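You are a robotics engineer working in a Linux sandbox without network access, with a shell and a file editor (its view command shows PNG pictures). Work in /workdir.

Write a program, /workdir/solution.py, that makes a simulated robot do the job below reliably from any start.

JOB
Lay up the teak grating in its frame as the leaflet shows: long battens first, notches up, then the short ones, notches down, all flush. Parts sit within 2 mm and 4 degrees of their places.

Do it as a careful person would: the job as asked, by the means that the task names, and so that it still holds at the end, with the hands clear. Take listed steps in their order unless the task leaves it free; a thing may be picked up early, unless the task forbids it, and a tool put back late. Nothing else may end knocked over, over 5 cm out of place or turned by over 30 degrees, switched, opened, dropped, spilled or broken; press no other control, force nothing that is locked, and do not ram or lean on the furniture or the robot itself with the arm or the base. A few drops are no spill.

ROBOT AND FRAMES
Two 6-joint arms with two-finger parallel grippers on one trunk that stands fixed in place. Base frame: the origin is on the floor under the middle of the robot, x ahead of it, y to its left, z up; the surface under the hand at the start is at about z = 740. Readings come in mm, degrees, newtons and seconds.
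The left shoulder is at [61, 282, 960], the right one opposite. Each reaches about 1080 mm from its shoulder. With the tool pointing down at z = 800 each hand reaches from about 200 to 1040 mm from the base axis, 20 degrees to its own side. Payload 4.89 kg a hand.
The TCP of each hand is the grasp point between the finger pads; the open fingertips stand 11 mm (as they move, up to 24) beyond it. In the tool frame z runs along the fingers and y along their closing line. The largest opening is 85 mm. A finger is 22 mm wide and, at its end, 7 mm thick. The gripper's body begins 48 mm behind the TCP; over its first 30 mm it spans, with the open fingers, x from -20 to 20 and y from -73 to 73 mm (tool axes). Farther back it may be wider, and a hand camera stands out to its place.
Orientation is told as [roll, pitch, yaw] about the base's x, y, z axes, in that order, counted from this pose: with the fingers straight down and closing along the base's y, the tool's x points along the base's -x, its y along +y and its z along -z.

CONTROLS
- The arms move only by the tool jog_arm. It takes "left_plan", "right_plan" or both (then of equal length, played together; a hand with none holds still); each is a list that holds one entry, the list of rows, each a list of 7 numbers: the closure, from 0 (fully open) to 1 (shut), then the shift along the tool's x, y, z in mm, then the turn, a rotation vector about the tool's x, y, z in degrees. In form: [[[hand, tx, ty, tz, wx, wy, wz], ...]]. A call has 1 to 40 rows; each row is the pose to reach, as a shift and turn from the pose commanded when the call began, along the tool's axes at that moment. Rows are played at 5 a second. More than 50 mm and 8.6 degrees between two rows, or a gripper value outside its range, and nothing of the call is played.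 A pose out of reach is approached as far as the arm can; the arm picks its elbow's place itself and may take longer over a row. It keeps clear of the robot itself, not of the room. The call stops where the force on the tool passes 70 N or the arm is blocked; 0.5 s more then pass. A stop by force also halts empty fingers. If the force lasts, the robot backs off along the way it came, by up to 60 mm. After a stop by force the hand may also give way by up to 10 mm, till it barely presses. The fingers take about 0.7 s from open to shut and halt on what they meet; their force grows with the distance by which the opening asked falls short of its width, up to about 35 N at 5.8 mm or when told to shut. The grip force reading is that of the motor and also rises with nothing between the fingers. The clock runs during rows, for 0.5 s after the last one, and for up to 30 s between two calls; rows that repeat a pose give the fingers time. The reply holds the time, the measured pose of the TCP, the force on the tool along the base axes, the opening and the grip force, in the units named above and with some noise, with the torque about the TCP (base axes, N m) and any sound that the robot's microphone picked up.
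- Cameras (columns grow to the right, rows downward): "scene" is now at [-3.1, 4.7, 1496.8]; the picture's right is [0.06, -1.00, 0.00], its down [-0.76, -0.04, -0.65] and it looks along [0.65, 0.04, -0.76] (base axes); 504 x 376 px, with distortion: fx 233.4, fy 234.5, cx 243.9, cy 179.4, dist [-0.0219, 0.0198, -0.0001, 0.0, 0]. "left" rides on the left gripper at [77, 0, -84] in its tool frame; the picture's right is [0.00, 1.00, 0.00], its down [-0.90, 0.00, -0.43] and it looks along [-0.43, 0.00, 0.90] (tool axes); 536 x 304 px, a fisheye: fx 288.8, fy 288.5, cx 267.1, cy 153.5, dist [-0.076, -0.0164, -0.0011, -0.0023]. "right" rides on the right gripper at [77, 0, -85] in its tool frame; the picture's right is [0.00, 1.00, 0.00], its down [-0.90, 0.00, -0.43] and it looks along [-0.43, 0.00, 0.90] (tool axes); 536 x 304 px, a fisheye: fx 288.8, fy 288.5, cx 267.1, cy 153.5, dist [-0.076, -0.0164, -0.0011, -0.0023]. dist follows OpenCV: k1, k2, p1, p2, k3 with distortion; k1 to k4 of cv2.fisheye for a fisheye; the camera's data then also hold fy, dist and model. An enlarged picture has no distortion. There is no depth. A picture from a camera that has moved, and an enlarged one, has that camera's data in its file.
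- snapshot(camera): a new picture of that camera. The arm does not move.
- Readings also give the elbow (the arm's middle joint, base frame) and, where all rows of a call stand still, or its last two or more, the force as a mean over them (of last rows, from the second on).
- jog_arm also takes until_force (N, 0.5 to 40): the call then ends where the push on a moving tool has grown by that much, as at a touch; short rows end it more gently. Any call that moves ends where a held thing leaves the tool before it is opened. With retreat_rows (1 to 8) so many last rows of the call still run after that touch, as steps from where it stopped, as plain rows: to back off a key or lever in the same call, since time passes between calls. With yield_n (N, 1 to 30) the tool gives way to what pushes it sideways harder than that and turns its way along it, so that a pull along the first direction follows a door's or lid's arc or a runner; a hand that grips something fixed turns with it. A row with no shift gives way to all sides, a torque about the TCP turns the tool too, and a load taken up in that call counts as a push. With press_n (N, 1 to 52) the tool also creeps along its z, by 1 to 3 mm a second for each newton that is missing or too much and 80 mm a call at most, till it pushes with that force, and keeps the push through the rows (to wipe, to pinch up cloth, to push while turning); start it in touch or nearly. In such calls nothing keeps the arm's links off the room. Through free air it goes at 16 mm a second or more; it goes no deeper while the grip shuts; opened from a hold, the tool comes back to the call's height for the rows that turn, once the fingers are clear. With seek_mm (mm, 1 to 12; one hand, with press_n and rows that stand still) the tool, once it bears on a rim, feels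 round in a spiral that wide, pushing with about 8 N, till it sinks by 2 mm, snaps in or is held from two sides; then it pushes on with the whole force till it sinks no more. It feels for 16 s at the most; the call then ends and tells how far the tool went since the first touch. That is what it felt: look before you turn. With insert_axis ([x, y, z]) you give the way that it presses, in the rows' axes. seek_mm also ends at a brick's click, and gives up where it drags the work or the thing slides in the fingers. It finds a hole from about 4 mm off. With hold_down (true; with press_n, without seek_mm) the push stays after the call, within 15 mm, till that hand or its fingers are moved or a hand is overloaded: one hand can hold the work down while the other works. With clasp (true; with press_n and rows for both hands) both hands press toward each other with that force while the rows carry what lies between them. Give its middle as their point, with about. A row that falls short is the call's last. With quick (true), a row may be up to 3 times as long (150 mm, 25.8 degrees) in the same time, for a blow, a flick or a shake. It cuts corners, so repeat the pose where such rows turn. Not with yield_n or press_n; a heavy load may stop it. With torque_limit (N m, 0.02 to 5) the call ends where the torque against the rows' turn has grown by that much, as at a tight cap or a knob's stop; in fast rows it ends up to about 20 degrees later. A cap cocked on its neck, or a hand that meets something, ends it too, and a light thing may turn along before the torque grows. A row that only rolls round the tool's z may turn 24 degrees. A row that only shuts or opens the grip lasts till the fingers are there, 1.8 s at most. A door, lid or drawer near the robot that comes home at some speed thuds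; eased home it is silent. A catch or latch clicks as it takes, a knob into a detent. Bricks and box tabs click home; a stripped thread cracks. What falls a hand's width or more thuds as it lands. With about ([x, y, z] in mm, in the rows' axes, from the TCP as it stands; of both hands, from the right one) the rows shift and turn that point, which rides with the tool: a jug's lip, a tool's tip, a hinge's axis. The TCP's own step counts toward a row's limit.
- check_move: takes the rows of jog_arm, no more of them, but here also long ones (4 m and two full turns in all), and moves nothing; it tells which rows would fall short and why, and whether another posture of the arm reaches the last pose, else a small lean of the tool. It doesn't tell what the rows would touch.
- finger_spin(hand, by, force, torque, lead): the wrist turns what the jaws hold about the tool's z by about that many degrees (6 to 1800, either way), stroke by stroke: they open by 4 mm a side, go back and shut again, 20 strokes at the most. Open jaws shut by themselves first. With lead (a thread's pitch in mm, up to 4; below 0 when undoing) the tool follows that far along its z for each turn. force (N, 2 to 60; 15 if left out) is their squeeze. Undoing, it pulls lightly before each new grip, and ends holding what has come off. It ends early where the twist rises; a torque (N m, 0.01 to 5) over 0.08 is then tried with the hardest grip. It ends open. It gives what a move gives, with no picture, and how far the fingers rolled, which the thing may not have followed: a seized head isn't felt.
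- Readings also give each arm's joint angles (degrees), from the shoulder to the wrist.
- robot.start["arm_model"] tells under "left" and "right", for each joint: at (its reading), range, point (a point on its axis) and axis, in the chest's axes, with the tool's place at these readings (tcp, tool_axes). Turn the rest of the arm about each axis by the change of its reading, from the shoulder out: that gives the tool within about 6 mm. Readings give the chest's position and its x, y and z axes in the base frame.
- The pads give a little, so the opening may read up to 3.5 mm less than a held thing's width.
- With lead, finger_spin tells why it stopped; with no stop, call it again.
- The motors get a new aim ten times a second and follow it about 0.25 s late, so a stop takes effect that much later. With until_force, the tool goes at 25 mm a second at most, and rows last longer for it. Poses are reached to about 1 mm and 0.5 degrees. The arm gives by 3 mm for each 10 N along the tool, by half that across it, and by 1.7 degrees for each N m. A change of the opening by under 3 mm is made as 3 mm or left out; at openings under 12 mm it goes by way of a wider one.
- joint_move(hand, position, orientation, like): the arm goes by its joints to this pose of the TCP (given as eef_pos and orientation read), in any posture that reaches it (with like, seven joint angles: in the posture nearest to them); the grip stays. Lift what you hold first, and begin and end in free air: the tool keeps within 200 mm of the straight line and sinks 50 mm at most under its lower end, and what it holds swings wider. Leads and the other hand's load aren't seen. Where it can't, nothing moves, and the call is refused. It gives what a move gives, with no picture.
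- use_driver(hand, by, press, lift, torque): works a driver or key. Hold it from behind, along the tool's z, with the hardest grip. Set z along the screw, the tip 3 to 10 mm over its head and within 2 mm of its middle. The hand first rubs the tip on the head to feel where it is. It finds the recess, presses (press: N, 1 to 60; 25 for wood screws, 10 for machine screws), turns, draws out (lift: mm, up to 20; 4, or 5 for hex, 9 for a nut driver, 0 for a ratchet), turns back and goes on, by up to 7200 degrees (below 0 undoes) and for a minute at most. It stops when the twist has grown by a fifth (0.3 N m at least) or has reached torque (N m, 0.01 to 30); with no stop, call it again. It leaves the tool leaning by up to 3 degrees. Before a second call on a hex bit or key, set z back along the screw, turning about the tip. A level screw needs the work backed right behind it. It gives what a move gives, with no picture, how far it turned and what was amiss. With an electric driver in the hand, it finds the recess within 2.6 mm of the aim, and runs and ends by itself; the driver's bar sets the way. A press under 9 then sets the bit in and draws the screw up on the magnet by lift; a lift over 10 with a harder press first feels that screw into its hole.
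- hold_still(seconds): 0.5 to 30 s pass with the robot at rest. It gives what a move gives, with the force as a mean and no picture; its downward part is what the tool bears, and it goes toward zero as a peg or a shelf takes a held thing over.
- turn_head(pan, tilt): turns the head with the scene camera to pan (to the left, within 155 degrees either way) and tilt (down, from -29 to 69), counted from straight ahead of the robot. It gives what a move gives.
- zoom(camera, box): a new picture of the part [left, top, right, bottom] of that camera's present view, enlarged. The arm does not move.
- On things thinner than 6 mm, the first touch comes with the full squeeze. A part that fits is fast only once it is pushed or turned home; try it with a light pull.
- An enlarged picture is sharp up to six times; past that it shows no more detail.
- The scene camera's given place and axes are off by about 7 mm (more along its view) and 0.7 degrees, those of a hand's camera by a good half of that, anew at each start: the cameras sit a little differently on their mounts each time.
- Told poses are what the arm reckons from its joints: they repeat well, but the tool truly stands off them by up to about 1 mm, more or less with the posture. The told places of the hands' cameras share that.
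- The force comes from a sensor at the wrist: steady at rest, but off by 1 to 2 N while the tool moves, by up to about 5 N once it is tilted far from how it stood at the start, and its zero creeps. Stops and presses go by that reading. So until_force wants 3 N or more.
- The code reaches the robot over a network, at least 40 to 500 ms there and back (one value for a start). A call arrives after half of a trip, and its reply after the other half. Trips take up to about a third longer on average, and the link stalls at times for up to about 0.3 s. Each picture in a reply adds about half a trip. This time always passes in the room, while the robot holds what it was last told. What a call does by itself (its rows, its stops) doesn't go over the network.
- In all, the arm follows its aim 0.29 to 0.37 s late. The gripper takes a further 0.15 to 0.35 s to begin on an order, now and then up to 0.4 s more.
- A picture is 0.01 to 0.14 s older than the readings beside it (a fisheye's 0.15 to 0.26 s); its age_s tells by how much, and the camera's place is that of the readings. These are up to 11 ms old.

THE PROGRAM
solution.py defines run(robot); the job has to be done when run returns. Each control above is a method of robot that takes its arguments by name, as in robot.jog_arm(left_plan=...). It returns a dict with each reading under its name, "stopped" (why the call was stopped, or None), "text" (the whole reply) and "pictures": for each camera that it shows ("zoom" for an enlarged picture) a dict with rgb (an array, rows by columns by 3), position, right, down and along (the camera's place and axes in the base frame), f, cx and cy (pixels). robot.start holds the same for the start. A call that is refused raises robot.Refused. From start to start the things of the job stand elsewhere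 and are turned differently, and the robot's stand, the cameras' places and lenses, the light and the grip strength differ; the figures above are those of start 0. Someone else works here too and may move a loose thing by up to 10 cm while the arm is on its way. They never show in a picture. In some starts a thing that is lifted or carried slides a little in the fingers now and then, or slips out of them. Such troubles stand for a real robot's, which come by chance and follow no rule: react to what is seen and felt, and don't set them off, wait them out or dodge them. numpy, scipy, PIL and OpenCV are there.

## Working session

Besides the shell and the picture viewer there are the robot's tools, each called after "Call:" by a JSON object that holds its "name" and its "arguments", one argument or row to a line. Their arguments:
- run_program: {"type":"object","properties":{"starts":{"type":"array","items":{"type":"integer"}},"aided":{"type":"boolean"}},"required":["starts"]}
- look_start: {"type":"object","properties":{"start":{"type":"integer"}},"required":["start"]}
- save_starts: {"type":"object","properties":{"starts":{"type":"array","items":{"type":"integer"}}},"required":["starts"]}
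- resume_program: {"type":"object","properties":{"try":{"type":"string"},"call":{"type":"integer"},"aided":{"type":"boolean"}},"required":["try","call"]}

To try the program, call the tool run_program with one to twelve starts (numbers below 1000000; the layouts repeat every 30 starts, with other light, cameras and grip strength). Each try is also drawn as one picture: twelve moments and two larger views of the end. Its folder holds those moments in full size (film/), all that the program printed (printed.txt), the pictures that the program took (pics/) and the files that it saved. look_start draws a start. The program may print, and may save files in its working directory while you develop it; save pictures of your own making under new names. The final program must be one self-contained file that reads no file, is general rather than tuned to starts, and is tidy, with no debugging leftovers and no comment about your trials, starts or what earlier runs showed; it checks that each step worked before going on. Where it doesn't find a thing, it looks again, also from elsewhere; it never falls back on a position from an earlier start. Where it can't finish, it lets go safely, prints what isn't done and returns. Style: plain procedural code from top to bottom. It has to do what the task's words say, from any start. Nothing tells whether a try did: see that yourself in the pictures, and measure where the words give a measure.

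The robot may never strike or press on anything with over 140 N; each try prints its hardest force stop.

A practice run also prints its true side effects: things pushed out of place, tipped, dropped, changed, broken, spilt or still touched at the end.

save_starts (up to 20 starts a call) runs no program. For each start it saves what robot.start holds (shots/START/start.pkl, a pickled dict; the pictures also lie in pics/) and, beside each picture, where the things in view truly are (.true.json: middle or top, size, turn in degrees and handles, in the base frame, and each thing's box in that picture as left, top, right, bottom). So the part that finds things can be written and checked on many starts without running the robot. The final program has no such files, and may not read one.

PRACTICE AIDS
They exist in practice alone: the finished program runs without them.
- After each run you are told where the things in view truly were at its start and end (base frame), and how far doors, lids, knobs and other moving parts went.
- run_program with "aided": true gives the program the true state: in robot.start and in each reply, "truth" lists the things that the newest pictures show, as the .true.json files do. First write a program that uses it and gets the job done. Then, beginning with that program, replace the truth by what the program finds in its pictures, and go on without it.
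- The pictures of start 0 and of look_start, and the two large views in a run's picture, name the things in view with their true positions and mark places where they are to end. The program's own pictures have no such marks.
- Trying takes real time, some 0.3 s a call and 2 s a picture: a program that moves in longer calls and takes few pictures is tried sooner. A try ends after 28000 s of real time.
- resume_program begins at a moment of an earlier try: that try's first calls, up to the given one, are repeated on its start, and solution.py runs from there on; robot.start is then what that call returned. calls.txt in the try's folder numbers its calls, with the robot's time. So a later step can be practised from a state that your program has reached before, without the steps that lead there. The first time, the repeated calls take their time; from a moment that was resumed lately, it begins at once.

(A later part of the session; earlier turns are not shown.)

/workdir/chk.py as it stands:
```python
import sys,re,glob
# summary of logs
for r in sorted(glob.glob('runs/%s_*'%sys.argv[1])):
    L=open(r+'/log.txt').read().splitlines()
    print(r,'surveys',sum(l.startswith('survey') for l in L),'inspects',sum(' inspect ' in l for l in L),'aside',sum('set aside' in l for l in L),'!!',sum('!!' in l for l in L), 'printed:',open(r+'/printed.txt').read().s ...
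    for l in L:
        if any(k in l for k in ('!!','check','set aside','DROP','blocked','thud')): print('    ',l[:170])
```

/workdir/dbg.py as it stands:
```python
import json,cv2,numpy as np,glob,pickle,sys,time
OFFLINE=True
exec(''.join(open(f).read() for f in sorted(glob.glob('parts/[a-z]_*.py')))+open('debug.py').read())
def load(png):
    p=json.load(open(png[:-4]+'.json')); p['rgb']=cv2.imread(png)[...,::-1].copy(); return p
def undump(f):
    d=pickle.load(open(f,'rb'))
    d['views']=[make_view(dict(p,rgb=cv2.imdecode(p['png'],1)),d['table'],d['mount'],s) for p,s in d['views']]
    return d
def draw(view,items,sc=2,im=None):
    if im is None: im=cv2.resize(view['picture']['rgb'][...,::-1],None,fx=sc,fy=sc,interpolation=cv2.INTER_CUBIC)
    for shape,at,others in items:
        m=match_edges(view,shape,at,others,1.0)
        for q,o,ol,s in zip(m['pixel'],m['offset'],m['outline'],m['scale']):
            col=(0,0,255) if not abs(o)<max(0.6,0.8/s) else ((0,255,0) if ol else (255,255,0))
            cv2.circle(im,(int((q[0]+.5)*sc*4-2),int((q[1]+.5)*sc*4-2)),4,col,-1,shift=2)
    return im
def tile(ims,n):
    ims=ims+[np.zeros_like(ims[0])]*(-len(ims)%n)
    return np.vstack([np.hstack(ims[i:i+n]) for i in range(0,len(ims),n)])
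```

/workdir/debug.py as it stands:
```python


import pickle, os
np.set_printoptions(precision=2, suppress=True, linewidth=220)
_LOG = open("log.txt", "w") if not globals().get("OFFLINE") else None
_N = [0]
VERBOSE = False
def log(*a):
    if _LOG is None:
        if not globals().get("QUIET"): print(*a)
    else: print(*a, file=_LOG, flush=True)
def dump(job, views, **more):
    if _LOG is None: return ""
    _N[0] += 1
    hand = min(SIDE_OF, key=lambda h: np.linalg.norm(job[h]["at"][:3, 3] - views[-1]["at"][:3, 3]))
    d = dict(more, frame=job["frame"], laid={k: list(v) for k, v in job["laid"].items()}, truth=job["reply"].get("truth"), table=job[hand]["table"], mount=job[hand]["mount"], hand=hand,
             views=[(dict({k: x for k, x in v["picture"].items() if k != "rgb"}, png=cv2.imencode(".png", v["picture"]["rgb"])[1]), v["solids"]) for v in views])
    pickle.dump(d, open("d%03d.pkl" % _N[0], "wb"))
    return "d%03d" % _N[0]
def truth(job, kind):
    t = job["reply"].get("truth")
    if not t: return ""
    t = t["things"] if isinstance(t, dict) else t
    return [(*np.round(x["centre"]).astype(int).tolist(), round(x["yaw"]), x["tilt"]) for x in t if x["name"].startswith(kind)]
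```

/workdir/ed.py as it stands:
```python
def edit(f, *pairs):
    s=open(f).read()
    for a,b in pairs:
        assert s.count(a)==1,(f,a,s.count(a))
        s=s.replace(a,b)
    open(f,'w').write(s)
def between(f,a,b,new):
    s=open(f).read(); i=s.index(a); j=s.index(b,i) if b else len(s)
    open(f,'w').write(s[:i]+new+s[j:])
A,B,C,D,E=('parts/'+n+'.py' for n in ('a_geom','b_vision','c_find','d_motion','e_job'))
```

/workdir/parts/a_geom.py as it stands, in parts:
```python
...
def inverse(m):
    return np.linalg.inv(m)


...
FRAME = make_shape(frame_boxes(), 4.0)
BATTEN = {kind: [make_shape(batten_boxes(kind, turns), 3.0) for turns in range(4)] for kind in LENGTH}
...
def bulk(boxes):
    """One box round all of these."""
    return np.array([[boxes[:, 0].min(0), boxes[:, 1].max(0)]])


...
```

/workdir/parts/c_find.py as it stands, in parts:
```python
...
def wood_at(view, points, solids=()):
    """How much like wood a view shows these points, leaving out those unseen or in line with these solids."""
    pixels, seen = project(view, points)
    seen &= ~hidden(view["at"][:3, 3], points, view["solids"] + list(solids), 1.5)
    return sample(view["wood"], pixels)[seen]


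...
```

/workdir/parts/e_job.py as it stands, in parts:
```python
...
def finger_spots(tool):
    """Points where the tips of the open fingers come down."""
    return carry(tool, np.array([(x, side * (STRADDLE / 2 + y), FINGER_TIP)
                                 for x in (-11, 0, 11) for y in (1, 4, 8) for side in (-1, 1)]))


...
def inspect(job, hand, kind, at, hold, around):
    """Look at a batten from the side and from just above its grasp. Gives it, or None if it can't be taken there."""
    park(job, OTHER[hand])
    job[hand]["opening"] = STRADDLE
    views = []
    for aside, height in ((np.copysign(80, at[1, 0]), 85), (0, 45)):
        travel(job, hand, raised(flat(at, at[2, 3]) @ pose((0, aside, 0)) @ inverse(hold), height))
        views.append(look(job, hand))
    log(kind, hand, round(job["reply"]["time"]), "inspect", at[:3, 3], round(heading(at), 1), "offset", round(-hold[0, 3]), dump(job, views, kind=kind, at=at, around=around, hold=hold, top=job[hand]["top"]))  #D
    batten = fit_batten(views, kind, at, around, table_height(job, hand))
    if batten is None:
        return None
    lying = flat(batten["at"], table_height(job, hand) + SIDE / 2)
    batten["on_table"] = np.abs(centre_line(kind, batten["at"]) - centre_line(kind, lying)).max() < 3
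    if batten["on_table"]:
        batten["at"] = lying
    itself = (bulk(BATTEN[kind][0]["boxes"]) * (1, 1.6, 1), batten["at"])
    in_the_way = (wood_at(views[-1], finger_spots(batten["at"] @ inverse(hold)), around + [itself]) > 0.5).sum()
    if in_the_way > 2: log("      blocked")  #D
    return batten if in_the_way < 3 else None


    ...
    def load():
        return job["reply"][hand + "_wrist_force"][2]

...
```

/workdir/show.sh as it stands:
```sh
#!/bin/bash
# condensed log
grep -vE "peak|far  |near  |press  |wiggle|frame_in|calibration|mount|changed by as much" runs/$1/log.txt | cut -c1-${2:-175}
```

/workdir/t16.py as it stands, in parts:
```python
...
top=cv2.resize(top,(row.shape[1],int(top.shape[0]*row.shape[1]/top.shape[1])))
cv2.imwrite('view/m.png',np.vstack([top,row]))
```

```bash
cd /workdir && python chk.py 021; ./show.sh 021_start100 200 | grep -v "False$" | grep -v "in hand" | head -150
```

```text
runs/021_start100 surveys 9 inspects 25 aside 15 !! 4 printed: 
     DROP long left [531.2  -35.95 768.21] roll -42
       set aside left 0 None
        !! left 164 [535.   24.2 812.5] [ 0.38  0.07 -0.3  -0.1  -0.2   0.15] 0.0 stopped in row 3 (left hand): the held thing left the tool; the commanded pose is now the 
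       set aside left 0 None
       set aside left 0 [591.39 262.92 749.6 ]
        !! left 330 [626.9 -10.3 790.9] [ -2.8   -7.77 -11.42  -1.32  -0.08   0.37] 16.1 
     DROP long left [609.73 -69.19 776.81] roll -42
        !! left 332 [623.4  -6.9 778.5] [ 3.17  5.22 11.84  1.2   0.3  -0.26] 25.3 
       set aside left 0 None
     check long [1.02 0.95 0.95 0.91] d017
     DROP short right [559.19   4.05 776.19] roll 42
       set aside right 0 None
           blocked
       set aside right 0 [ 596.62 -255.22  751.04]
       set aside right 1 [553.87 -56.97 773.48]
       set aside right 0 [ 596.82 -254.5   748.57]
        !! right 689 [ 527.5 -417.4  817.7] [ 0.13  0.02  0.2   0.    0.1  -0.03] 0.0 stopped in row 4 (right hand): the held thing left the tool; the commanded pose is now th
       set aside right 0 None
     DROP short right [553.03 -76.91 767.69] roll 42
       set aside right 0 None
       set aside right 0 [ 596.72 -254.72  749.93]
       set aside right 1 [555.41 -57.28 773.63]
       set aside right 0 [ 502.47 -323.22  749.23]
       set aside right 1 [555.67 -57.02 773.97]
       set aside right 0 [ 597.5  -251.23  747.3 ]
     check short [1.22 1.24 1.23 1.21 1.23] d045
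runs/021_start104 surveys 14 inspects 25 aside 11 !! 0 printed: 
     DROP long left [488.42  74.85 767.68] roll -42
       set aside left 0 None
       set aside left 0 [601.81 365.49 751.1 ]
     DROP long left [568.96  47.81 771.54] roll -42
       set aside left 0 None
     check long [0.95 1.02 0.94 0.94] d015
     DROP short right [508.92 116.03 775.59] roll 42
       set aside right 0 None
           blocked
       set aside right 0 [ 488.57 -153.81  750.3 ]
     DROP short right [509.73  35.22 768.86] roll 42
       set aside right 0 None
           blocked
           blocked
           blocked
           blocked
       set aside right 0 [ 486.29 -145.48  748.5 ]
       set aside right 0 [ 486.56 -145.36  747.77]
       set aside right 0 [ 508.07 -219.14  754.87]
       set aside right 1 [509.83  54.65 772.74]
       set aside right 0 [ 508.1  -218.15  747.8 ]
     check short [1.22 1.26 1.26 1.25 1.28] d050
survey long left d001
      fit [472.83 276.35 747.74] [ 0.39  0.61 88.45] turns 0 edges 0.79 cross 0.94 True
      fit [651.6  320.75 746.19] [-3.93  0.16 86.19] turns 0 edges 0.86 cross 0.89 True
      fit [591.15 263.03 746.45] [-3.4   0.14 87.69] turns 0 edges 0.91 cross 0.88 True
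      fit [541.48 283.96 746.78] [-2.25  0.3  88.16] turns 0 edges 0.88 cross 0.89 True
   found 4 of 4 [(473, 277, 748, -91, 0), (541, 284, 748, -92, 0), (591, 264, 748, -92, 0), (651, 321, 748, 86, 0)]
long left 67 inspect [472.83 276.35 747.74] -91.6 offset 60 d002
      fit [473.37 275.54 747.17] [  0.06  -0.26 -91.36] turns 0 edges 0.94 cross 0.89 True
  far 0.02 [-0.53 -0.23 15.52  0.09  2.14 -0.16] F [-0.   0.  -0.2] T [0.01 0.02 0.01] 16.1
  pressed left [-0.5 -0.5] 0.0
long left 111 inspect [591.15 263.03 746.45] -92.3 offset 60 d004
      fit [590.85 263.   747.94] [  0.41   0.05 -92.36] turns 0 edges 0.95 cross 0.94 True
DROP long left [531.2  -35.95 768.21] roll -42
  set aside left 0 None
survey long left d005
      fit [541.43 284.02 746.84] [-2.51  0.35 88.19] turns 0 edges 0.86 cross 0.76 True
      fit [651.32 320.88 746.14] [-2.91  0.11 86.23] turns 0 edges 0.83 cross 0.77 True
      fit [529.82 -36.2  766.51] [41.51  0.19 85.68] turns 0 edges 0.75 cross 0.80 True
   found 3 of 3 [(491, -32, 757, -94, 0), (541, 284, 748, -92, 0), (530, -35, 767, -94, 43), (651, 321, 748, 86, 0)]
long left 156 inspect [529.82 -36.2  766.51] -94.3 offset 60 d006
      fit [530.53 -36.16 766.45] [ 46.24  -0.19 -94.36] turns 3 edges 0.94 cross 0.89 True
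   !! left 164 [535.   24.2 812.5] [ 0.38  0.07 -0.3  -0.1  -0.2   0.15] 0.0 stopped in row 3 (left hand): the held thing left the tool; the commanded pose is now the 
  set aside left 0 None
survey long left d007
      fit [541.39 284.07 747.4 ] [-3.66  0.16 88.18] turns 0 edges 0.87 cross 0.91 True
      fit [651.21 320.66 747.13] [-4.57  0.33 86.1 ] turns 0 edges 0.84 cross 0.87 True
      fit [530.48 -34.37 771.45] [40.44 -1.94 85.58] turns 0 edges 0.88 cross 0.85 True
   found 3 of 3 [(491, -32, 757, -94, 0), (541, 284, 748, -92, 0), (531, -34, 772, -94, 42), (651, 321, 748, 86, 0)]
long left 186 inspect [530.48 -34.37 771.45] 85.6 offset 60 d008
      fit [530.63 -33.4  771.65] [41.2  -2.12 85.66] turns 0 edges 0.90 cross 0.89 True
  set aside left 0 [591.39 262.92 749.6 ]
long left 212 inspect [541.39 284.07 747.4 ] -91.8 offset 60 d009
      fit [541.46 283.25 747.59] [  0.72  -0.01 -91.87] turns 0 edges 0.90 cross 0.68 True
  far -0.03 [-0.46 -0.6  16.69 -0.1   2.05 -0.09] F [-0.   0.3 -0.2] T [0.01 0.04 0.05] 16.1
  pressed left [-0.3 -0.4] 0.0
long left 262 inspect [591.39 262.92 749.6 ] 87.6 offset 60 d011
      fit [594.7  264.07 748.2 ] [-1.41  0.06 87.66] turns 0 edges 0.85 cross 0.68 True
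  far -0.09 [-0.74  0.24 15.87 -0.01  2.54 -0.16] F [-0.6 -0.8 -0.1] T [ 0.06 -0.08 -0.04] 16.1
  pressed left [-0.1 -0.4] 0.0
long left 314 inspect [651.21 320.66 747.13] -93.9 offset 60 d013
      fit [651.21 320.86 747.72] [  0.73  -0.54 -93.77] turns 0 edges 0.89 cross 0.70 True
   !! left 330 [626.9 -10.3 790.9] [ -2.8   -7.77 -11.42  -1.32  -0.08   0.37] 16.1 
DROP long left [609.73 -69.19 776.81] roll -42
   !! left 332 [623.4  -6.9 778.5] [ 3.17  5.22 11.84  1.2   0.3  -0.26] 25.3 
  set aside left 0 None
survey long left d014
      fit [604.74 -66.98 761.25] [-0.41  5.71 90.5 ] turns 0 edges 0.81 cross 0.81 True
   found 1 of 1 [(496, -31, 757, -95, 0), (535, -34, 757, -95, 0), (575, -38, 757, -95, 0), (605, -66, 763, 91, 6)]
long left 364 inspect [604.74 -66.98 761.25] 90.5 offset 60 d015
      fit [604.57 -65.61 763.67] [-0.23  5.87 90.53] turns 0 edges 0.90 cross 0.86 True
  far 0.01 [-0.72 -0.17 15.49  0.12  2.5  -0.04] F [-0.2 -0.5 -0.6] T [0.1  0.02 0.03] 16.1
  pressed left [-0.4 -0.4] 0.0
check long [1.02 0.95 0.95 0.91] d017
survey short right d018
      fit [ 500.81 -323.17  747.9 ] [ -1.32  -0.   175.23] turns 0 edges 0.90 cross 0.89 True
      fit [ 594.32 -512.21  745.98] [-4.09  0.05  8.51] turns 0 edges 0.93 cross 0.84 True
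      fit [ 594.81 -255.56  748.28] [  1.41  -0.11 177.15] turns 0 edges 0.83 cross 0.74 True
      fit [ 587.48 -380.95  747.81] [-4.18  0.12  2.45] turns 0 edges 0.95 cross 0.82 True
      fit [ 566.26 -418.48  746.81] [1.34 0.2  0.19] turns 0 edges 0.90 cross 0.79 True
   found 5 of 5 [(595, -255, 748, -3, 0), (502, -322, 748, 175, 0), (588, -380, 748, 3, 0), (567, -417, 748, 0, 0), (595, -510, 748, 9, 0)]
short right 434 inspect [ 594.81 -255.56  748.28] -2.9 offset 40 d019
      fit [ 596.48 -254.98  748.24] [ 0.17 -0.06 -2.91] turns 0 edges 0.97 cross 0.75 True
  far -0.11 [-0.21 -0.4  16.29  0.06  2.59 -0.04] F [-1.3  0.5  0.4] T [-0.06 -0.2   0.01] 16.1
  pressed right [-0.3 -0.2] 0.0
short right 480 inspect [ 500.81 -323.17  747.9 ] -4.8 offset 40 d021
      fit [ 502.36 -323.2   748.48] [ 0.13  0.09 -4.91] turns 0 edges 0.99 cross 0.92 True
DROP short right [559.19   4.05 776.19] roll 42
  set aside right 0 None
survey short right d022
      fit [ 594.35 -511.67  746.46] [-4.39  0.01  8.48] turns 0 edges 0.95 cross 0.87 True
      fit [ 587.54 -380.47  748.15] [-3.01  0.04  2.48] turns 0 edges 0.94 cross 0.83 True
      fit [ 566.37 -418.11  746.96] [2.31 0.25 0.2 ] turns 0 edges 0.88 cross 0.84 True
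      fit [555.71   2.32 773.3 ] [ 42.39  -2.6  175.71] turns 3 edges 0.71 cross 0.68 True
   found 4 of 4 [(562, 43, 757, -5, 0), (557, 3, 771, 176, 45), (588, -380, 748, 3, 0), (567, -417, 748, 0, 0), (595, -510, 748, 9, 0)]
short right 527 inspect [555.71   2.32 773.3 ] -4.3 offset 40 d023
      fit [558.06   2.98 771.02] [45.93  2.52 -4.56] turns 0 edges 0.77 cross 0.80 True
      blocked
survey short right d024
      fit [ 594.81 -511.92  746.03] [-3.55 -0.23  8.68] turns 0 edges 0.94 cross 0.96 True
      fit [ 588.2  -381.23  746.89] [-3.33  0.24  2.37] turns 0 edges 0.90 cross 0.78 True
      fit [ 566.72 -418.75  746.36] [-0.71  0.12  0.2 ] turns 0 edges 0.87 cross 0.90 True
      fit [556.43   3.17 771.11] [ 43.33  -2.7  175.9 ] turns 3 edges 0.66 cross 0.59 True
   found 4 of 4 [(562, 43, 757, -5, 0), (557, 3, 771, 176, 45), (588, -380, 748, 3, 0), (567, -417, 748, 0, 0), (595, -510, 748, 9, 0)]
short right 549 inspect [556.43   3.17 771.11] -4.1 offset 80 d025
      fit [558.08   2.66 771.28] [45.46  2.58 -4.58] turns 0 edges 0.79 cross 0.80 True
  set aside right 0 [ 596.62 -255.22  751.04]
short right 570 inspect [ 596.62 -255.22  751.04] -3.0 offset 80 d026
      fit [ 595.4  -264.32  748.18] [-0.33 -0.16 -3.48] turns 1 edges 0.92 cross 0.81 True
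  set aside right 1 [553.87 -56.97 773.48]
short left 594 inspect [553.87 -56.97 773.48] -5.0 offset 40 d027
      fit [552.59 -56.54 773.89] [ 0.58  0.61 -5.  ] turns 1 edges 0.90 cross 0.80 True
  set aside right 0 [ 596.82 -254.5   748.57]
short right 637 inspect [ 588.2  -381.23  746.89] 2.4 offset 40 d028
      fit [ 589.23 -380.2   748.65] [-0.21 -0.08  2.42] turns 0 edges 0.97 cross 0.96 True
  far 0.00 [-0.49 -0.49 16.37  0.2   2.54  0.17] F [-0.5  1.1  0.3] T [-0.11 -0.06  0.03] 16.1
  pressed right [-0.2 -0.2] 0.0
short right 682 inspect [ 566.72 -418.75  746.36] 0.2 offset 40 d030
      fit [ 567.56 -417.31  748.17] [ 0.32 -0.1   0.25] turns 0 edges 0.97 cross 0.96 True
   !! right 689 [ 527.5 -417.4  817.7] [ 0.13  0.02  0.2   0.    0.1  -0.03] 0.0 stopped in row 4 (right hand): the held thing left the tool; the commanded pose is now the
  set aside right 0 None
survey short right d031
      fit [ 596.47 -255.82  748.28] [  2.4   -0.22 176.98] turns 0 edges 0.84 cross 0.70 True
      fit [ 594.32 -512.48  745.63] [-4.54  0.2   8.44] turns 0 edges 0.95 cross 0.85 True
      fit [ 562.92 -437.32  746.52] [-1.11  0.14  3.19] turns 1 edges 0.97 cross 0.90 True
   found 3 of 3 [(562, 43, 757, -5, 0), (597, -255, 748, 177, 0), (559, 3, 757, -5, 0), (564, -436, 748, 3, 90), (595, -510, 748, 9, 0)]
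short right 713 inspect [ 594.32 -512.48  745.63] 8.4 offset 40 d032
      fit [ 595.47 -509.82  749.21] [-1.91  0.04  8.48] turns 0 edges 0.99 cross 0.86 True
  far -0.04 [-0.14 -0.38 16.65  0.24  2.46 -0.07] F [-0.4  0.2 -0.5] T [ 0.   -0.05  0.02] 16.1
  pressed right [-0.1 -0.3] 0.0
short right 759 inspect [ 596.47 -255.82  748.28] -3.0 offset 40 d034
      fit [ 597.9  -254.95  748.84] [ 0.04 -0.13 -3.05] turns 0 edges 0.99 cross 0.88 True
DROP short right [553.03 -76.91 767.69] roll 42
  set aside right 0 None
survey short right d035
      fit [551.9  -77.3  767.18] [ 48.29  -0.2  175.17] turns 3 edges 0.59 cross 0.88 True
      fit [ 563.35 -437.22  746.73] [-1.75  0.13  3.23] turns 1 edges 0.96 cross 0.90 True
   found 2 of 2 [(563, 43, 757, -5, 0), (552, -76, 767, 175, 42), (559, 4, 757, -5, 0), (564, -436, 748, 3, 90), (556, -36, 757, -5, 0)]
short right 804 inspect [551.9  -77.3  767.18] -4.8 offset 40 d036
      fit [552.94 -76.63 766.9 ] [43.01  0.28 -4.91] turns 0 edges 0.67 cross 0.71 True
  set aside right 0 [ 596.72 -254.72  749.93]
short right 827 inspect [ 563.35 -437.22  746.73] 3.2 offset 40 d037
      fit [ 564.6  -436.05  748.17] [-0.41 -0.19  3.34] turns 1 edges 0.98 cross 0.91 True
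  set aside right 1 [555.41 -57.28 773.63]
short left 852 inspect [555.41 -57.28 773.63] -5.0 offset 80 d038
      fit [554.95 -57.01 772.75] [-0.38 -0.02 -4.94] turns 1 edges 0.91 cross 0.86 True
  set aside right 0 [ 502.47 -323.22  749.23]
short right 895 inspect [ 502.47 -323.22  749.23] -4.8 offset 80 d039
      fit [ 502.99 -323.53  748.1 ] [ 0.42 -0.31 -4.9 ] turns 0 edges 0.97 cross 0.91 True
  far -0.15 [ 0.2  -0.48 15.8   0.03  2.75 -0.26] F [-1.2  0.4 -0.8] T [-0.04 -0.08  0.01] 16.1
  pressed right [-0.2 -0.4] 0.0
short right 946 inspect [ 596.72 -254.72  749.93] -2.8 offset 20 d041
      fit [ 597.07 -251.08  748.02] [ 0.33  0.06 -7.3 ] turns 1 edges 0.98 cross 0.91 True
  set aside right 1 [555.67 -57.02 773.97]
short left 970 inspect [555.67 -57.02 773.97] -5.1 offset 40 d042
      fit [555.23 -56.89 772.37] [-0.56  0.46 -4.72] turns 1 edges 0.83 cross 0.89 True
  set aside right 0 [ 597.5  -251.23  747.3 ]
short right 1012 inspect [ 597.5  -251.23  747.3 ] -7.0 offset 80 d043
      fit [ 597.45 -251.5   748.51] [ 0.05 -0.2  -7.18] turns 0 edges 0.97 cross 0.82 True
  far -0.04 [-0.24 -0.54 16.12 -0.17  2.68  0.04] F [-0.4  0.4 -0.1] T [ 0.01 -0.05  0.07] 16.1
  pressed right [-0.4 -0.3] 0.0
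check short [1.22 1.24 1.23 1.21 1.23] d045
```

View /workdir/runs/021_start100/film.png

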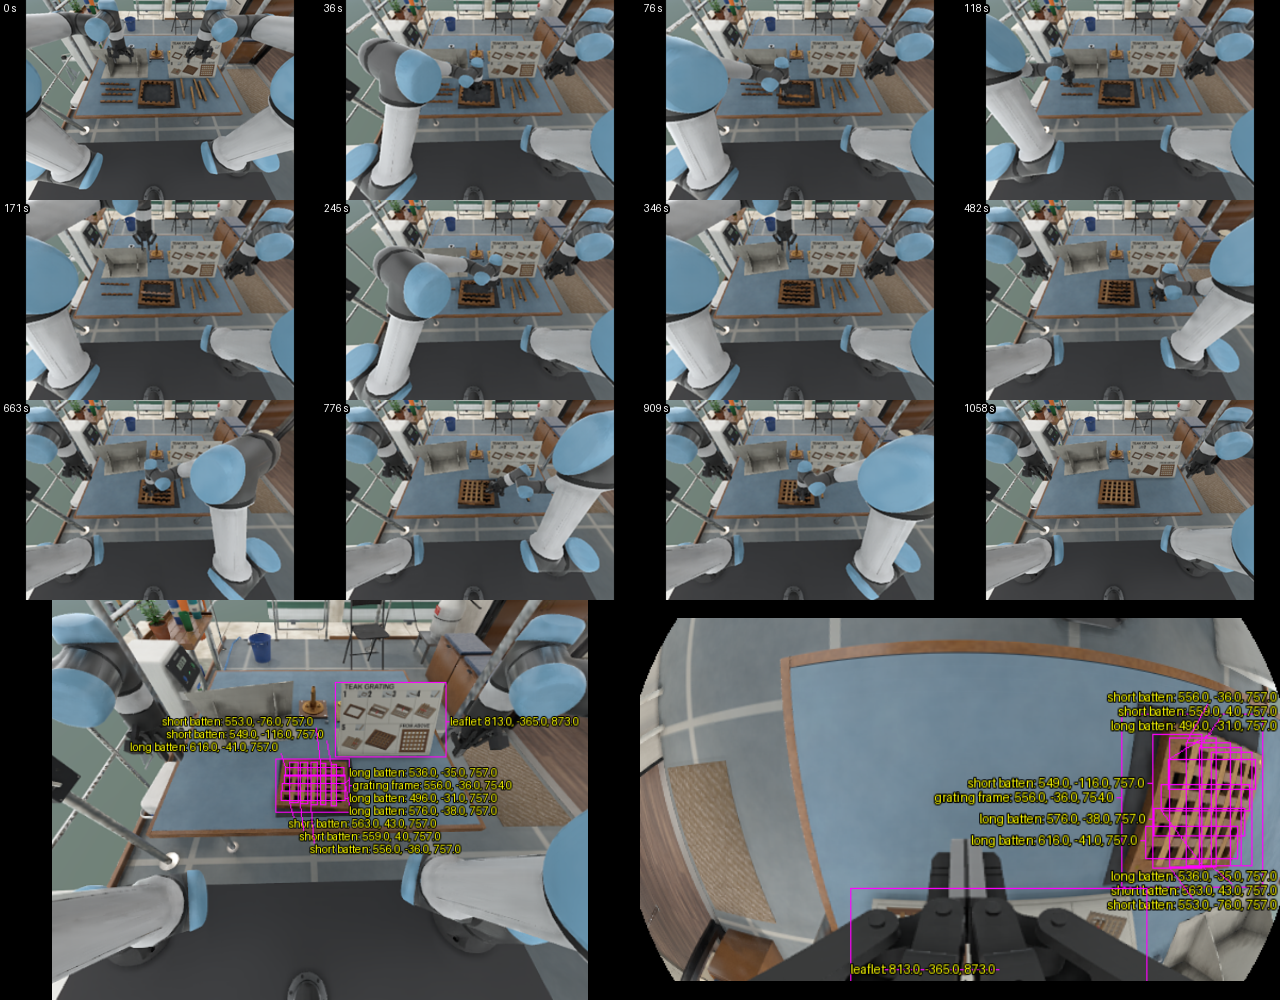

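```bash
cd /workdir && cat > t18.py <<'EOF'
exec(open('dbg.py').read())
ims=[]
for f in sys.argv[2:]:
    n,i=f.split(':'); d=undump(f'runs/{sys.argv[1]}/{n}.pkl'); im=d['views'][int(i)]['picture']['rgb'][...,::-1].copy()
    cv2.putText(im,f,(5,20),0,0.7,(0,255,255),2); ims.append(im)
    t=d['truth']; t=t['things'] if isinstance(t,dict) else t
    print(f,[(x['name'],np.round(x['centre']),x['yaw']) for x in t or [] if 'batten' not in x['name']])
cv2.imwrite('view/m.png',tile(ims,3))
EOF
python t18.py 021_start100 d001:3 d005:3 d007:3 d014:3 d013:0 d013:1; ls runs/021_start100/film
```

```text
d001:3 [('grating frame', array([550., -36., 754.]), -94.0), ('leaflet', array([821., 250., 873.]), 90.0), ('leaflet', array([ 813., -365.,  873.]), -90.0)]
d005:3 [('grating frame', array([550., -36., 754.]), -94.0), ('leaflet', array([830., 253., 873.]), 92.0), ('leaflet', array([ 813., -365.,  873.]), -90.0)]
d007:3 [('grating frame', array([550., -36., 754.]), -94.0), ('leaflet', array([830., 253., 873.]), 92.0), ('leaflet', array([ 813., -365.,  873.]), -90.0)]
d014:3 [('grating frame', array([555., -36., 754.]), -95.0), ('leaflet', array([894., 254., 873.]), 101.0), ('leaflet', array([ 813., -365.,  873.]), -90.0)]
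d013:0 [('grating frame', array([550., -36., 754.]), -94.0), ('leaflet', array([830., 253., 873.]), 92.0), ('leaflet', array([ 813., -365.,  873.]), -90.0)]
d013:1 [('grating frame', array([550., -36., 754.]), -94.0), ('leaflet', array([830., 253., 873.]), 92.0), ('leaflet', array([ 813., -365.,  873.]), -90.0)]
00_0s.png
01_36s.png
02_76s.png
03_118s.png
04_171s.png
05_245s.png
06_346s.png
07_482s.png
08_663s.png
09_776s.png
10_909s.png
11_1058s.png
```

View /workdir/view/m.png

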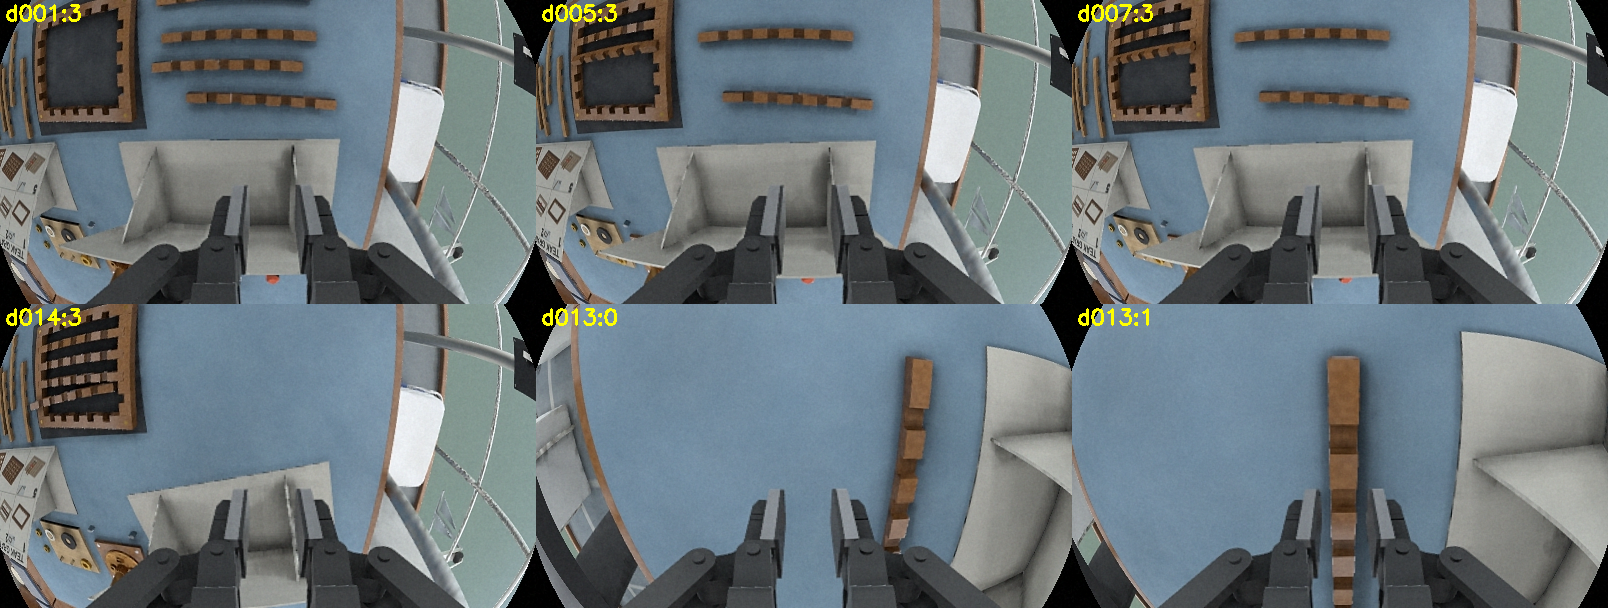

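```bash
cd /workdir && cat > t19.py <<'EOF'
import pickle,glob,sys,numpy as np
for r in sys.argv[1:]:
    seen={}
    for f in sorted(glob.glob(r+'/d*.pkl')):
        t=pickle.load(open(f,'rb')).get('truth'); t=t['things'] if isinstance(t,dict) else t
        for x in t or []:
            if 'batten' not in x['name']:
                k=(x['name'],)+tuple(np.round(x['centre']).astype(int).tolist())+(x.get('yaw'),)
                seen.setdefault(k,f[-8:-4])
    print(r,sorted(seen.items()))
EOF
python t19.py runs/010* runs/011* runs/019* runs/020* runs/021*
```

```text
runs/010_start61 [(('grating frame', 611, -2, 754, -90.0), 'd021'), (('grating frame', 611, -1, 754, -90.0), 'd001'), (('grating frame', 612, -5, 754, -90.0), 'd060'), (('grating frame', 612, -4, 754, -90.0), 'd048'), (('grating frame', 612, -3, 754, -90.0), 'd039'), (('grating frame', 612, -2, 754, -90.0), 'd037'), (('grating frame', 613, -6, 754, -90.0), 'd080'), (('grating frame', 613, -5, 754, -90.0), 'd071'), (('leaflet', 871, 300, 873, 90.0), 'd002'), (('leaflet', 895, -359, 873, -89.0), 'd001'), (('top ring', 1045, -175, 765, 90.0), 'd030'), (('winch drum', 1145, 260, 784, 90.0), 'd011'), (('winch parts board', 1090, -215, 753, 90.0), 'd061'), (('winch pawl', 995, -66, 750, 90.0), 'd006'), (('winch pawl', 995, 65, 750, -90.0), 'd003')]
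runs/011_start62 [(('grating frame', 625, -21, 754, 94.0), 'd001'), (('leaflet', 921, 300, 873, 90.0), 'd001'), (('leaflet', 954, -363, 873, -90.0), 'd021'), (('thrust washer', 1092, -267, 763, 90.0), 'd026'), (('top ring', 1095, -175, 765, 90.0), 'd026'), (('winch gear', 1115, -365, 747, 90.0), 'd026'), (('winch pawl', 1045, -66, 750, 90.0), 'd012'), (('winch pawl', 1045, 65, 750, -90.0), 'd002')]
runs/019_start106 [(('grating frame', 543, 128, 754, -1.0), 'd006'), (('grating frame', 543, 129, 754, 0.0), 'd001'), (('leaflet', 821, 400, 873, 90.0), 'd001'), (('leaflet', 829, -226, 873, -98.0), 'd004'), (('winch pawl', 945, 34, 750, 90.0), 'd009'), (('winch pawl', 945, 165, 750, -90.0), 'd009')]
runs/019_start91 [(('grating frame', 610, -1, 754, -90.0), 'd004'), (('grating frame', 611, -1, 754, -90.0), 'd001'), (('grating frame', 612, -1, 754, -90.0), 'd029'), (('leaflet', 871, 300, 873, 90.0), 'd001'), (('leaflet', 895, -359, 873, -89.0), 'd001'), (('top ring', 1045, -175, 765, 90.0), 'd019'), (('winch drum', 1145, 260, 784, 90.0), 'd004'), (('winch pawl', 995, -66, 750, 90.0), 'd005'), (('winch pawl', 995, 65, 750, -90.0), 'd003')]
runs/019_start95 [(('bearing spacer', 1080, 295, 746, 90.0), 'd049'), (('grating frame', 637, 162, 754, 176.0), 'd001'), (('grating frame', 638, 162, 754, 176.0), 'd011'), (('handle rest', 1075, 460, 754, 90.0), 'd050'), (('leaflet', 921, 450, 873, 90.0), 'd001'), (('leaflet', 922, -233, 873, -83.0), 'd001'), (('leaflet', 940, 452, 873, 87.0), 'd003'), (('top ring', 1095, -25, 765, 90.0), 'd044'), (('winch handle', 1075, 461, 797, 90.0), 'd050'), (('winch pawl', 1045, 84, 750, 90.0), 'd005'), (('winch pawl', 1045, 215, 750, -90.0), 'd005')]
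runs/020_start106 [(('bearing spacer', 980, 245, 746, 90.0), 'd047'), (('grating frame', 542, 129, 754, 0.0), 'd052'), (('grating frame', 543, 129, 754, 0.0), 'd001'), (('grating frame', 544, 129, 754, 0.0), 'd044'), (('leaflet', 821, 400, 873, 90.0), 'd001'), (('leaflet', 829, -226, 873, -98.0), 'd001'), (('thrust washer', 992, -167, 763, 90.0), 'd051'), (('top ring', 995, -75, 765, 90.0), 'd047'), (('winch pawl', 945, 34, 750, 90.0), 'd013'), (('winch pawl', 945, 165, 750, -90.0), 'd010')]
runs/020_start113 [(('grating frame', 546, 111, 754, -169.0), 'd007'), (('grating frame', 546, 111, 754, -168.0), 'd013'), (('grating frame', 547, 111, 754, -169.0), 'd001'), (('grating frame', 547, 111, 754, -168.0), 'd032'), (('leaflet', 821, 400, 873, 90.0), 'd001'), (('leaflet', 832, -243, 873, -91.0), 'd001'), (('winch parts board', 1040, -115, 753, 90.0), 'd035'), (('winch pawl', 945, 34, 750, 90.0), 'd005'), (('winch pawl', 945, 165, 750, -90.0), 'd005')]
runs/020_start97 [(('grating frame', 705, -50, 754, -90.0), 'd001'), (('grating frame', 706, -50, 754, -90.0), 'd025'), (('leaflet', 971, 250, 873, 90.0), 'd001'), (('leaflet', 976, 249, 873, 90.0), 'd007'), (('leaflet', 992, -391, 873, -92.0), 'd020'), (('winch pawl', 1095, -116, 750, 90.0), 'd009'), (('winch pawl', 1095, 15, 750, -90.0), 'd008')]
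runs/021_start100 [(('grating frame', 550, -36, 754, -94.0), 'd001'), (('grating frame', 555, -36, 754, -95.0), 'd014'), (('grating frame', 556, -36, 754, -95.0), 'd017'), (('leaflet', 813, -365, 873, -90.0), 'd001'), (('leaflet', 821, 250, 873, 90.0), 'd001'), (('leaflet', 830, 253, 873, 92.0), 'd005'), (('leaflet', 894, 254, 873, 101.0), 'd014'), (('top ring', 995, -225, 765, 90.0), 'd015'), (('winch pawl', 945, -116, 750, 90.0), 'd006'), (('winch pawl', 945, 15, 750, -90.0), 'd006')]
runs/021_start104 [(('bearing spacer', 980, 195, 746, 90.0), 'd014'), (('grating frame', 508, 75, 754, 88.0), 'd001'), (('grating frame', 508, 75, 754, 89.0), 'd004'), (('grating frame', 509, 75, 754, 89.0), 'd009'), (('leaflet', 821, 350, 873, 90.0), 'd001'), (('leaflet', 824, -327, 873, -93.0), 'd013'), (('leaflet', 828, 354, 873, 91.0), 'd012'), (('winch drum', 1095, 310, 784, 90.0), 'd009'), (('winch pawl', 945, -16, 750, 90.0), 'd013'), (('winch pawl', 945, 115, 750, -90.0), 'd007')]
```

```bash
cd /workdir && ./show.sh 021_start104 200 | grep -v "False$" | grep -v "in hand" | sed -n '55,150p'
```

```text
      fit [ 507.77 -218.25  748.36] [ 0.07 -0.13 -0.42] turns 0 edges 0.99 cross 0.83 True
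DROP short right [508.92 116.03 775.59] roll 42
  set aside right 0 None
survey short right d020
      fit [ 529.51 -458.48  746.35] [-4.78 -0.34 31.42] turns 0 edges 0.95 cross 0.93 True
      fit [ 516.12 -293.32  747.2 ] [-3.74 -0.05  1.69] turns 0 edges 0.95 cross 0.84 True
      fit [507.97 114.95 774.15] [ 41.69  -2.04 178.6 ] turns 3 edges 0.62 cross 0.54 True
      fit [ 655.05 -381.36  746.48] [-3.99 -0.49 91.48] turns 0 edges 0.84 cross 0.92 True
   found 4 of 4 [(510, 155, 757, -1, 0), (508, 115, 771, -1, 38), (516, -292, 748, 2, 0), (654, -380, 748, 91, 0), (529, -457, 748, -149, 0)]
short right 495 inspect [507.97 114.95 774.15] -1.4 offset 40 d021
      fit [508.93 115.83 771.29] [38.45  2.21 -1.47] turns 0 edges 0.73 cross 0.86 True
      blocked
survey short right d022
      fit [ 529.75 -458.72  745.64] [-5.07  0.02 31.22] turns 0 edges 0.96 cross 0.91 True
      fit [ 515.65 -293.14  747.17] [-4.85 -0.05  1.66] turns 0 edges 0.97 cross 0.88 True
      fit [507.96 115.35 773.36] [ 42.81  -1.83 178.32] turns 3 edges 0.61 cross 0.56 True
      fit [ 655.44 -381.44  745.78] [-5.23 -0.08 91.4 ] turns 0 edges 0.85 cross 0.94 True
   found 4 of 4 [(510, 155, 757, -1, 0), (508, 115, 771, -1, 38), (516, -292, 748, 2, 0), (654, -380, 748, 91, 0), (529, -457, 748, -149, 0)]
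short right 517 inspect [507.96 115.35 773.36] -1.7 offset 80 d023
      fit [509.3  115.67 771.14] [38.55  2.4  -1.49] turns 0 edges 0.74 cross 0.82 True
  set aside right 0 [ 488.57 -153.81  750.3 ]
short right 539 inspect [ 488.57 -153.81  750.3 ] 10.0 offset 80 d024
      fit [ 486.46 -145.38  748.92] [-0.62 -0.19 10.71] turns 0 edges 0.97 cross 0.88 True
  far 0.02 [-0.41 -0.37 15.89 -0.17  2.67 -0.17] F [-0.7 -0.   0. ] T [ 0.03 -0.06  0.01] 15.8
  pressed right [-0.3 -0.4] 0.0
short right 583 inspect [ 515.65 -293.14  747.17] 1.7 offset 40 d026
      fit [ 516.85 -292.31  748.35] [-0.   -0.4   1.75] turns 0 edges 0.97 cross 0.96 True
  far -0.03 [-0.44 -0.89 16.43 -0.05  2.52 -0.1 ] F [-0.5  0.4  0.2] T [-0.02 -0.07  0.  ] 15.8
  pressed right [-0.1 -0.1] 0.0
short right 630 inspect [ 655.44 -381.44  745.78] 91.4 offset 40 d028
      fit [ 654.31 -379.53  749.07] [-1.21  0.02 91.24] turns 0 edges 0.99 cross 0.92 True
DROP short right [509.73  35.22 768.86] roll 42
  set aside right 0 None
survey short right d029
      fit [ 529.6  -458.51  745.78] [-5.06 -0.21 31.34] turns 0 edges 0.96 cross 0.95 True
      fit [508.93  35.19 767.17] [47.37  0.44 -0.98] turns 0 edges 0.52 cross 0.77 True
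   found 2 of 2 [(511, 155, 757, -1, 0), (510, 115, 757, -1, 0), (509, 75, 757, -1, 0), (509, 35, 767, -1, 45), (529, -457, 748, -149, 0)]
survey short left d030
   found 2 of 2 [(511, 155, 757, -1, 0), (510, 115, 757, -1, 0), (509, 75, 757, -1, 0), (509, 35, 767, -1, 45), (529, -457, 748, -149, 0)]
short right 747 inspect [508.93  35.19 767.17] -1.0 offset 40 d031
      fit [509.54  35.61 766.66] [46.5   0.38 -1.  ] turns 0 edges 0.80 cross 0.74 True
      blocked
survey short right d032
      fit [ 529.4  -458.41  746.38] [-5.07 -0.16 31.27] turns 0 edges 0.95 cross 0.93 True
      fit [508.97  34.82 767.46] [46.26  0.49 -0.85] turns 0 edges 0.60 cross 0.86 True
   found 2 of 2 [(511, 155, 757, -1, 0), (510, 115, 757, -1, 0), (509, 75, 757, -1, 0), (509, 35, 767, -1, 45), (529, -457, 748, -149, 0)]
short right 768 inspect [508.97  34.82 767.46] -0.9 offset 80 d033
      fit [509.65  35.67 766.37] [46.37  0.23 -1.02] turns 0 edges 0.73 cross 0.79 True
      blocked
survey short right d034
      fit [ 529.58 -458.61  745.7 ] [-5.41 -0.19 31.28] turns 0 edges 0.95 cross 0.92 True
      fit [508.68  35.18 767.08] [46.2   0.51 -0.98] turns 0 edges 0.56 cross 0.87 True
   found 2 of 2 [(511, 155, 757, -1, 0), (510, 115, 757, -1, 0), (509, 75, 757, -1, 0), (509, 35, 767, -1, 45), (529, -457, 748, -149, 0)]
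short right 790 inspect [508.68  35.18 767.08] -1.0 offset 40 d035
      fit [509.75  35.73 766.55] [45.76  0.09 -1.  ] turns 0 edges 0.71 cross 0.77 True
      blocked
survey short right d036
      fit [ 529.47 -458.11  746.58] [-5.68 -0.25 31.38] turns 0 edges 0.96 cross 0.95 True
      fit [509.08  35.16 766.59] [45.64  0.06 -1.01] turns 0 edges 0.59 cross 0.83 True
   found 2 of 2 [(511, 155, 757, -1, 0), (510, 115, 757, -1, 0), (509, 75, 757, -1, 0), (509, 35, 767, -1, 45), (529, -457, 748, -149, 0)]
short right 813 inspect [509.08  35.16 766.59] -1.0 offset 80 d037
      fit [509.61  35.63 766.57] [45.87  0.33 -0.92] turns 0 edges 0.71 cross 0.82 True
      blocked
survey short right d038
      fit [ 529.77 -458.98  745.43] [-5.63 -0.1  31.26] turns 0 edges 0.95 cross 0.89 True
      fit [509.23  35.01 766.77] [46.08  0.42 -0.82] turns 0 edges 0.59 cross 0.83 True
   found 2 of 2 [(511, 155, 757, -1, 0), (510, 115, 757, -1, 0), (509, 75, 757, -1, 0), (509, 35, 767, -1, 45), (529, -457, 748, -149, 0)]
short right 835 inspect [ 529.77 -458.98  745.43] 31.3 offset 40 d039
      fit [ 529.87 -456.27  749.22] [-0.46 -0.12 31.2 ] turns 0 edges 0.97 cross 0.88 True
  set aside right 0 [ 486.29 -145.48  748.5 ]
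survey short right d040
      fit [ 485.35 -146.41  748.31] [-3.48 -0.76 11.08] turns 0 edges 0.80 cross 0.70 True
      fit [508.97  34.8  766.9 ] [45.88  0.25 -1.04] turns 0 edges 0.55 cross 0.87 True
   found 2 of 2 [(511, 155, 757, -1, 0), (510, 115, 757, -1, 0), (509, 75, 757, -1, 0), (509, 35, 767, -1, 45), (485, -146, 748, -169, 0)]
short right 884 inspect [ 485.35 -146.41  748.31] 11.1 offset 40 d041
      fit [ 486.15 -145.51  749.07] [-0.18 -0.39 10.81] turns 0 edges 0.99 cross 0.96 True
  set aside right 0 [ 486.56 -145.36  747.77]
survey short right d042
      fit [ 485.35 -145.4   747.9 ] [-0.03 -0.03 10.96] turns 0 edges 0.84 cross 0.71 True
      fit [508.52  34.9  767.64] [46.43  0.38 -0.97] turns 0 edges 0.60 cross 0.77 True
   found 2 of 2 [(511, 155, 757, -1, 0), (510, 115, 757, -1, 0), (510, 75, 757, -1, 0), (509, 35, 767, -1, 45), (485, -145, 748, -169, 0)]
short right 928 inspect [508.52  34.9  767.64] -1.0 offset 20 d043
      fit [509.71  35.64 766.36] [46.35 -0.23 -1.07] turns 0 edges 0.73 cross 0.88 True
  set aside right 0 [ 508.07 -219.14  754.87]
short right 950 inspect [ 508.07 -219.14  754.87] -0.5 offset 80 d044
      fit [ 508.71 -219.45  747.47] [-0.34 -0.35 -0.64] turns 1 edges 0.98 cross 0.96 True
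  set aside right 1 [509.83  54.65 772.74]
short left 975 inspect [509.83  54.65 772.74] -1.0 offset 40 d045
      fit [508.62  54.58 773.26] [-0.18  0.14 -1.1 ] turns 1 edges 0.89 cross 0.86 True
  set aside right 0 [ 508.1  -218.15  747.8 ]
short right 1019 inspect [ 508.1  -218.15  747.8 ] -0.5 offset 40 d046
      fit [ 509.01 -218.2   747.98] [-0.07  0.   -0.46] turns 0 edges 0.97 cross 0.83 True
  far -0.02 [-0.4  -0.44 15.94 -0.1   2.7   0.02] F [-0.3 -0.   0. ] T [ 0.06 -0.02 -0.01] 15.8
  pressed right [ 0.  -0.1] 0.0
short right 1062 inspect [ 485.35 -145.4   747.9 ] 11.0 offset 20 d048
      fit [ 486.   -145.01  747.99] [-0.16 -0.08 10.86] turns 0 edges 0.97 cross 0.92 True
```

```bash
cd /workdir && ./show.sh 019_start95 200 | head -14; cat > /tmp/e.py <<'EOF'
exec(open('ed.py').read())
edit(E,
('''    itself = (bulk(BATTEN[kind][0]["boxes"]) * (1, 1.6, 1), batten["at"])
    in_the_way = (wood_at(views[-1], finger_spots(batten["at"] @ inverse(hold)), around + [itself]) > 0.5).sum()
''','''    known = around + [(bulk(BATTEN[kind][0]["boxes"]) * (1, 1.6, 1), batten["at"]), (bulk(FRAME["boxes"]), job["frame"])]
    in_the_way = (wood_at(views[-1], finger_spots(batten["at"] @ inverse(hold)), known) > 0.5).sum()
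'''))
EOF
python /tmp/e.py; python - <<'EOF'
import json,glob
for s in range(30):
    T=json.load(open(f'/workdir/shots/{s}/pics/000_scene.true.json'))['things']
    F=[t for t in T if 'frame' in t['name']][0]
    L=[t for t in T if t['name'].startswith('long')]; S=[t for t in T if t['name'].startswith('short')]
    print(s,[round(x) for x in F['centre'][:2]],round(F['yaw']),'maxx long',max(round(t['centre'][0]) for t in L),'short',max(round(t['centre'][0]) for t in S),[(t['name'],[round(x) for x in t['centre'][:2]],t['size'] if s==0 else '') for t in T if 'leaflet' in t['name']])
EOF
```

```text
survey long left d001
      fit [582.6  521.43 747.24] [ 0.68  0.09 87.36] turns 0 edges 0.83 cross 0.90
      fit [629.32 494.1  747.46] [-3.47  0.13 85.51] turns 0 edges 0.90 cross 0.94
      fit [776.72 557.29 747.05] [-4.06  0.25 82.14] turns 0 edges 0.87 cross 0.88
      fit [682.62 456.17 746.9 ] [-3.1   0.18 91.08] turns 0 edges 0.86 cross 0.78
   found 4 of 4 [(583, 522, 748, -93, 0), (630, 495, 748, -95, 0), (683, 456, 748, -89, 0), (777, 558, 748, 82, 0)]
long left 71 inspect [682.62 456.17 746.9 ] -88.9 offset 60 d002
      fit [683.47 455.71 747.41] [  0.61  -0.13 -88.91] turns 0 edges 0.89 cross 0.76
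DROP long left [664.08 320.75] -59 f 0.38 roll -60
  set aside left 0 None
survey long left d003
      fit [582.71 520.95 747.48] [ 0.25  0.13 87.41] turns 0 edges 0.84 cross 0.85
      fit [776.81 557.09 747.18] [-4.61  0.09 82.22] turns 0 edges 0.87 cross 0.85
      fit [457.35  67.23 745.78] [-0.2   0.12 89.99] turns 2 edges 0.89 cross 0.04
0 [655, 100] -90 maxx long 787 short 721 [('leaflet', [957, -231], [420.0, 193.0, 265.0]), ('leaflet', [921, 400], [420.0, 193.0, 265.0])]
1 [611, -1] -90 maxx long 710 short 667 [('leaflet', [895, -359], ''), ('leaflet', [871, 300], '')]
2 [625, -21] 94 maxx long 744 short 727 [('leaflet', [954, -363], '')]
3 [605, 150] -90 maxx long 713 short 661 [('leaflet', [885, -219], '')]
4 [511, 47] -88 maxx long 604 short 598 [('leaflet', [771, 350], ''), ('leaflet', [791, -264], '')]
5 [637, 162] 176 maxx long 777 short 671 [('leaflet', [922, -233], '')]
6 [607, 29] 93 maxx long 726 short 605 [('leaflet', [871, 350], ''), ('leaflet', [858, -269], '')]
7 [705, -50] -90 maxx long 812 short 764 [('leaflet', [971, 250], '')]
8 [705, 50] -90 maxx long 787 short 789 [('leaflet', [982, -279], '')]
9 [505, 50] -90 maxx long 634 short 529 [('leaflet', [771, 350], ''), ('leaflet', [769, -313], '')]
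10 [550, -36] -94 maxx long 651 short 595 [('leaflet', [813, -365], ''), ('leaflet', [821, 250], '')]
11 [568, 108] 85 maxx long 732 short 683 [('leaflet', [871, 400], ''), ('leaflet', [884, -249], '')]
12 [655, 0] -90 maxx long 794 short 716 [('leaflet', [944, -382], ''), ('leaflet', [921, 300], '')]
13 [605, 50] -90 maxx long 733 short 762 [('leaflet', [871, 350], ''), ('leaflet', [902, -301], '')]
14 [508, 75] 88 maxx long 683 short 654 [('leaflet', [824, -327], ''), ('leaflet', [821, 350], '')]
15 [705, 22] 99 maxx long 824 short 777 [('leaflet', [968, -367], '')]
16 [543, 129] 0 maxx long 657 short 584 [('leaflet', [829, -226], ''), ('leaflet', [821, 400], '')]
17 [555, 100] -90 maxx long 670 short 602 [('leaflet', [823, -288], ''), ('leaflet', [821, 400], '')]
18 [713, 49] -90 maxx long 833 short 734 [('leaflet', [971, 350], '')]
19 [569, 44] -98 maxx long 729 short 658 [('leaflet', [871, 350], ''), ('leaflet', [887, -315], '')]
20 [605, 0] -90 maxx long 745 short 672 [('leaflet', [871, 300], ''), ('leaflet', [897, -348], '')]
21 [605, 0] -90 maxx long 728 short 643 [('leaflet', [871, 300], ''), ('leaflet', [885, -367], '')]
22 [705, 100] -90 maxx long 817 short 766 []
23 [547, 111] -169 maxx long 657 short 574 [('leaflet', [821, 400], ''), ('leaflet', [832, -243], '')]
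24 [605, 150] -90 maxx long 721 short 654 [('leaflet', [886, -181], ''), ('leaflet', [871, 450], '')]
25 [655, 50] -90 maxx long 760 short 721 [('leaflet', [921, 350], '')]
26 [555, 50] -90 maxx long 670 short 616 [('leaflet', [821, 350], ''), ('leaflet', [842, -295], '')]
27 [649, 151] -91 maxx long 773 short 721 [('leaflet', [921, 450], ''), ('leaflet', [945, -225], '')]
28 [705, 0] -90 maxx long 809 short 747 [('leaflet', [971, 300], '')]
29 [657, 151] -89 maxx long 754 short 733 [('leaflet', [953, -228], '')]
```

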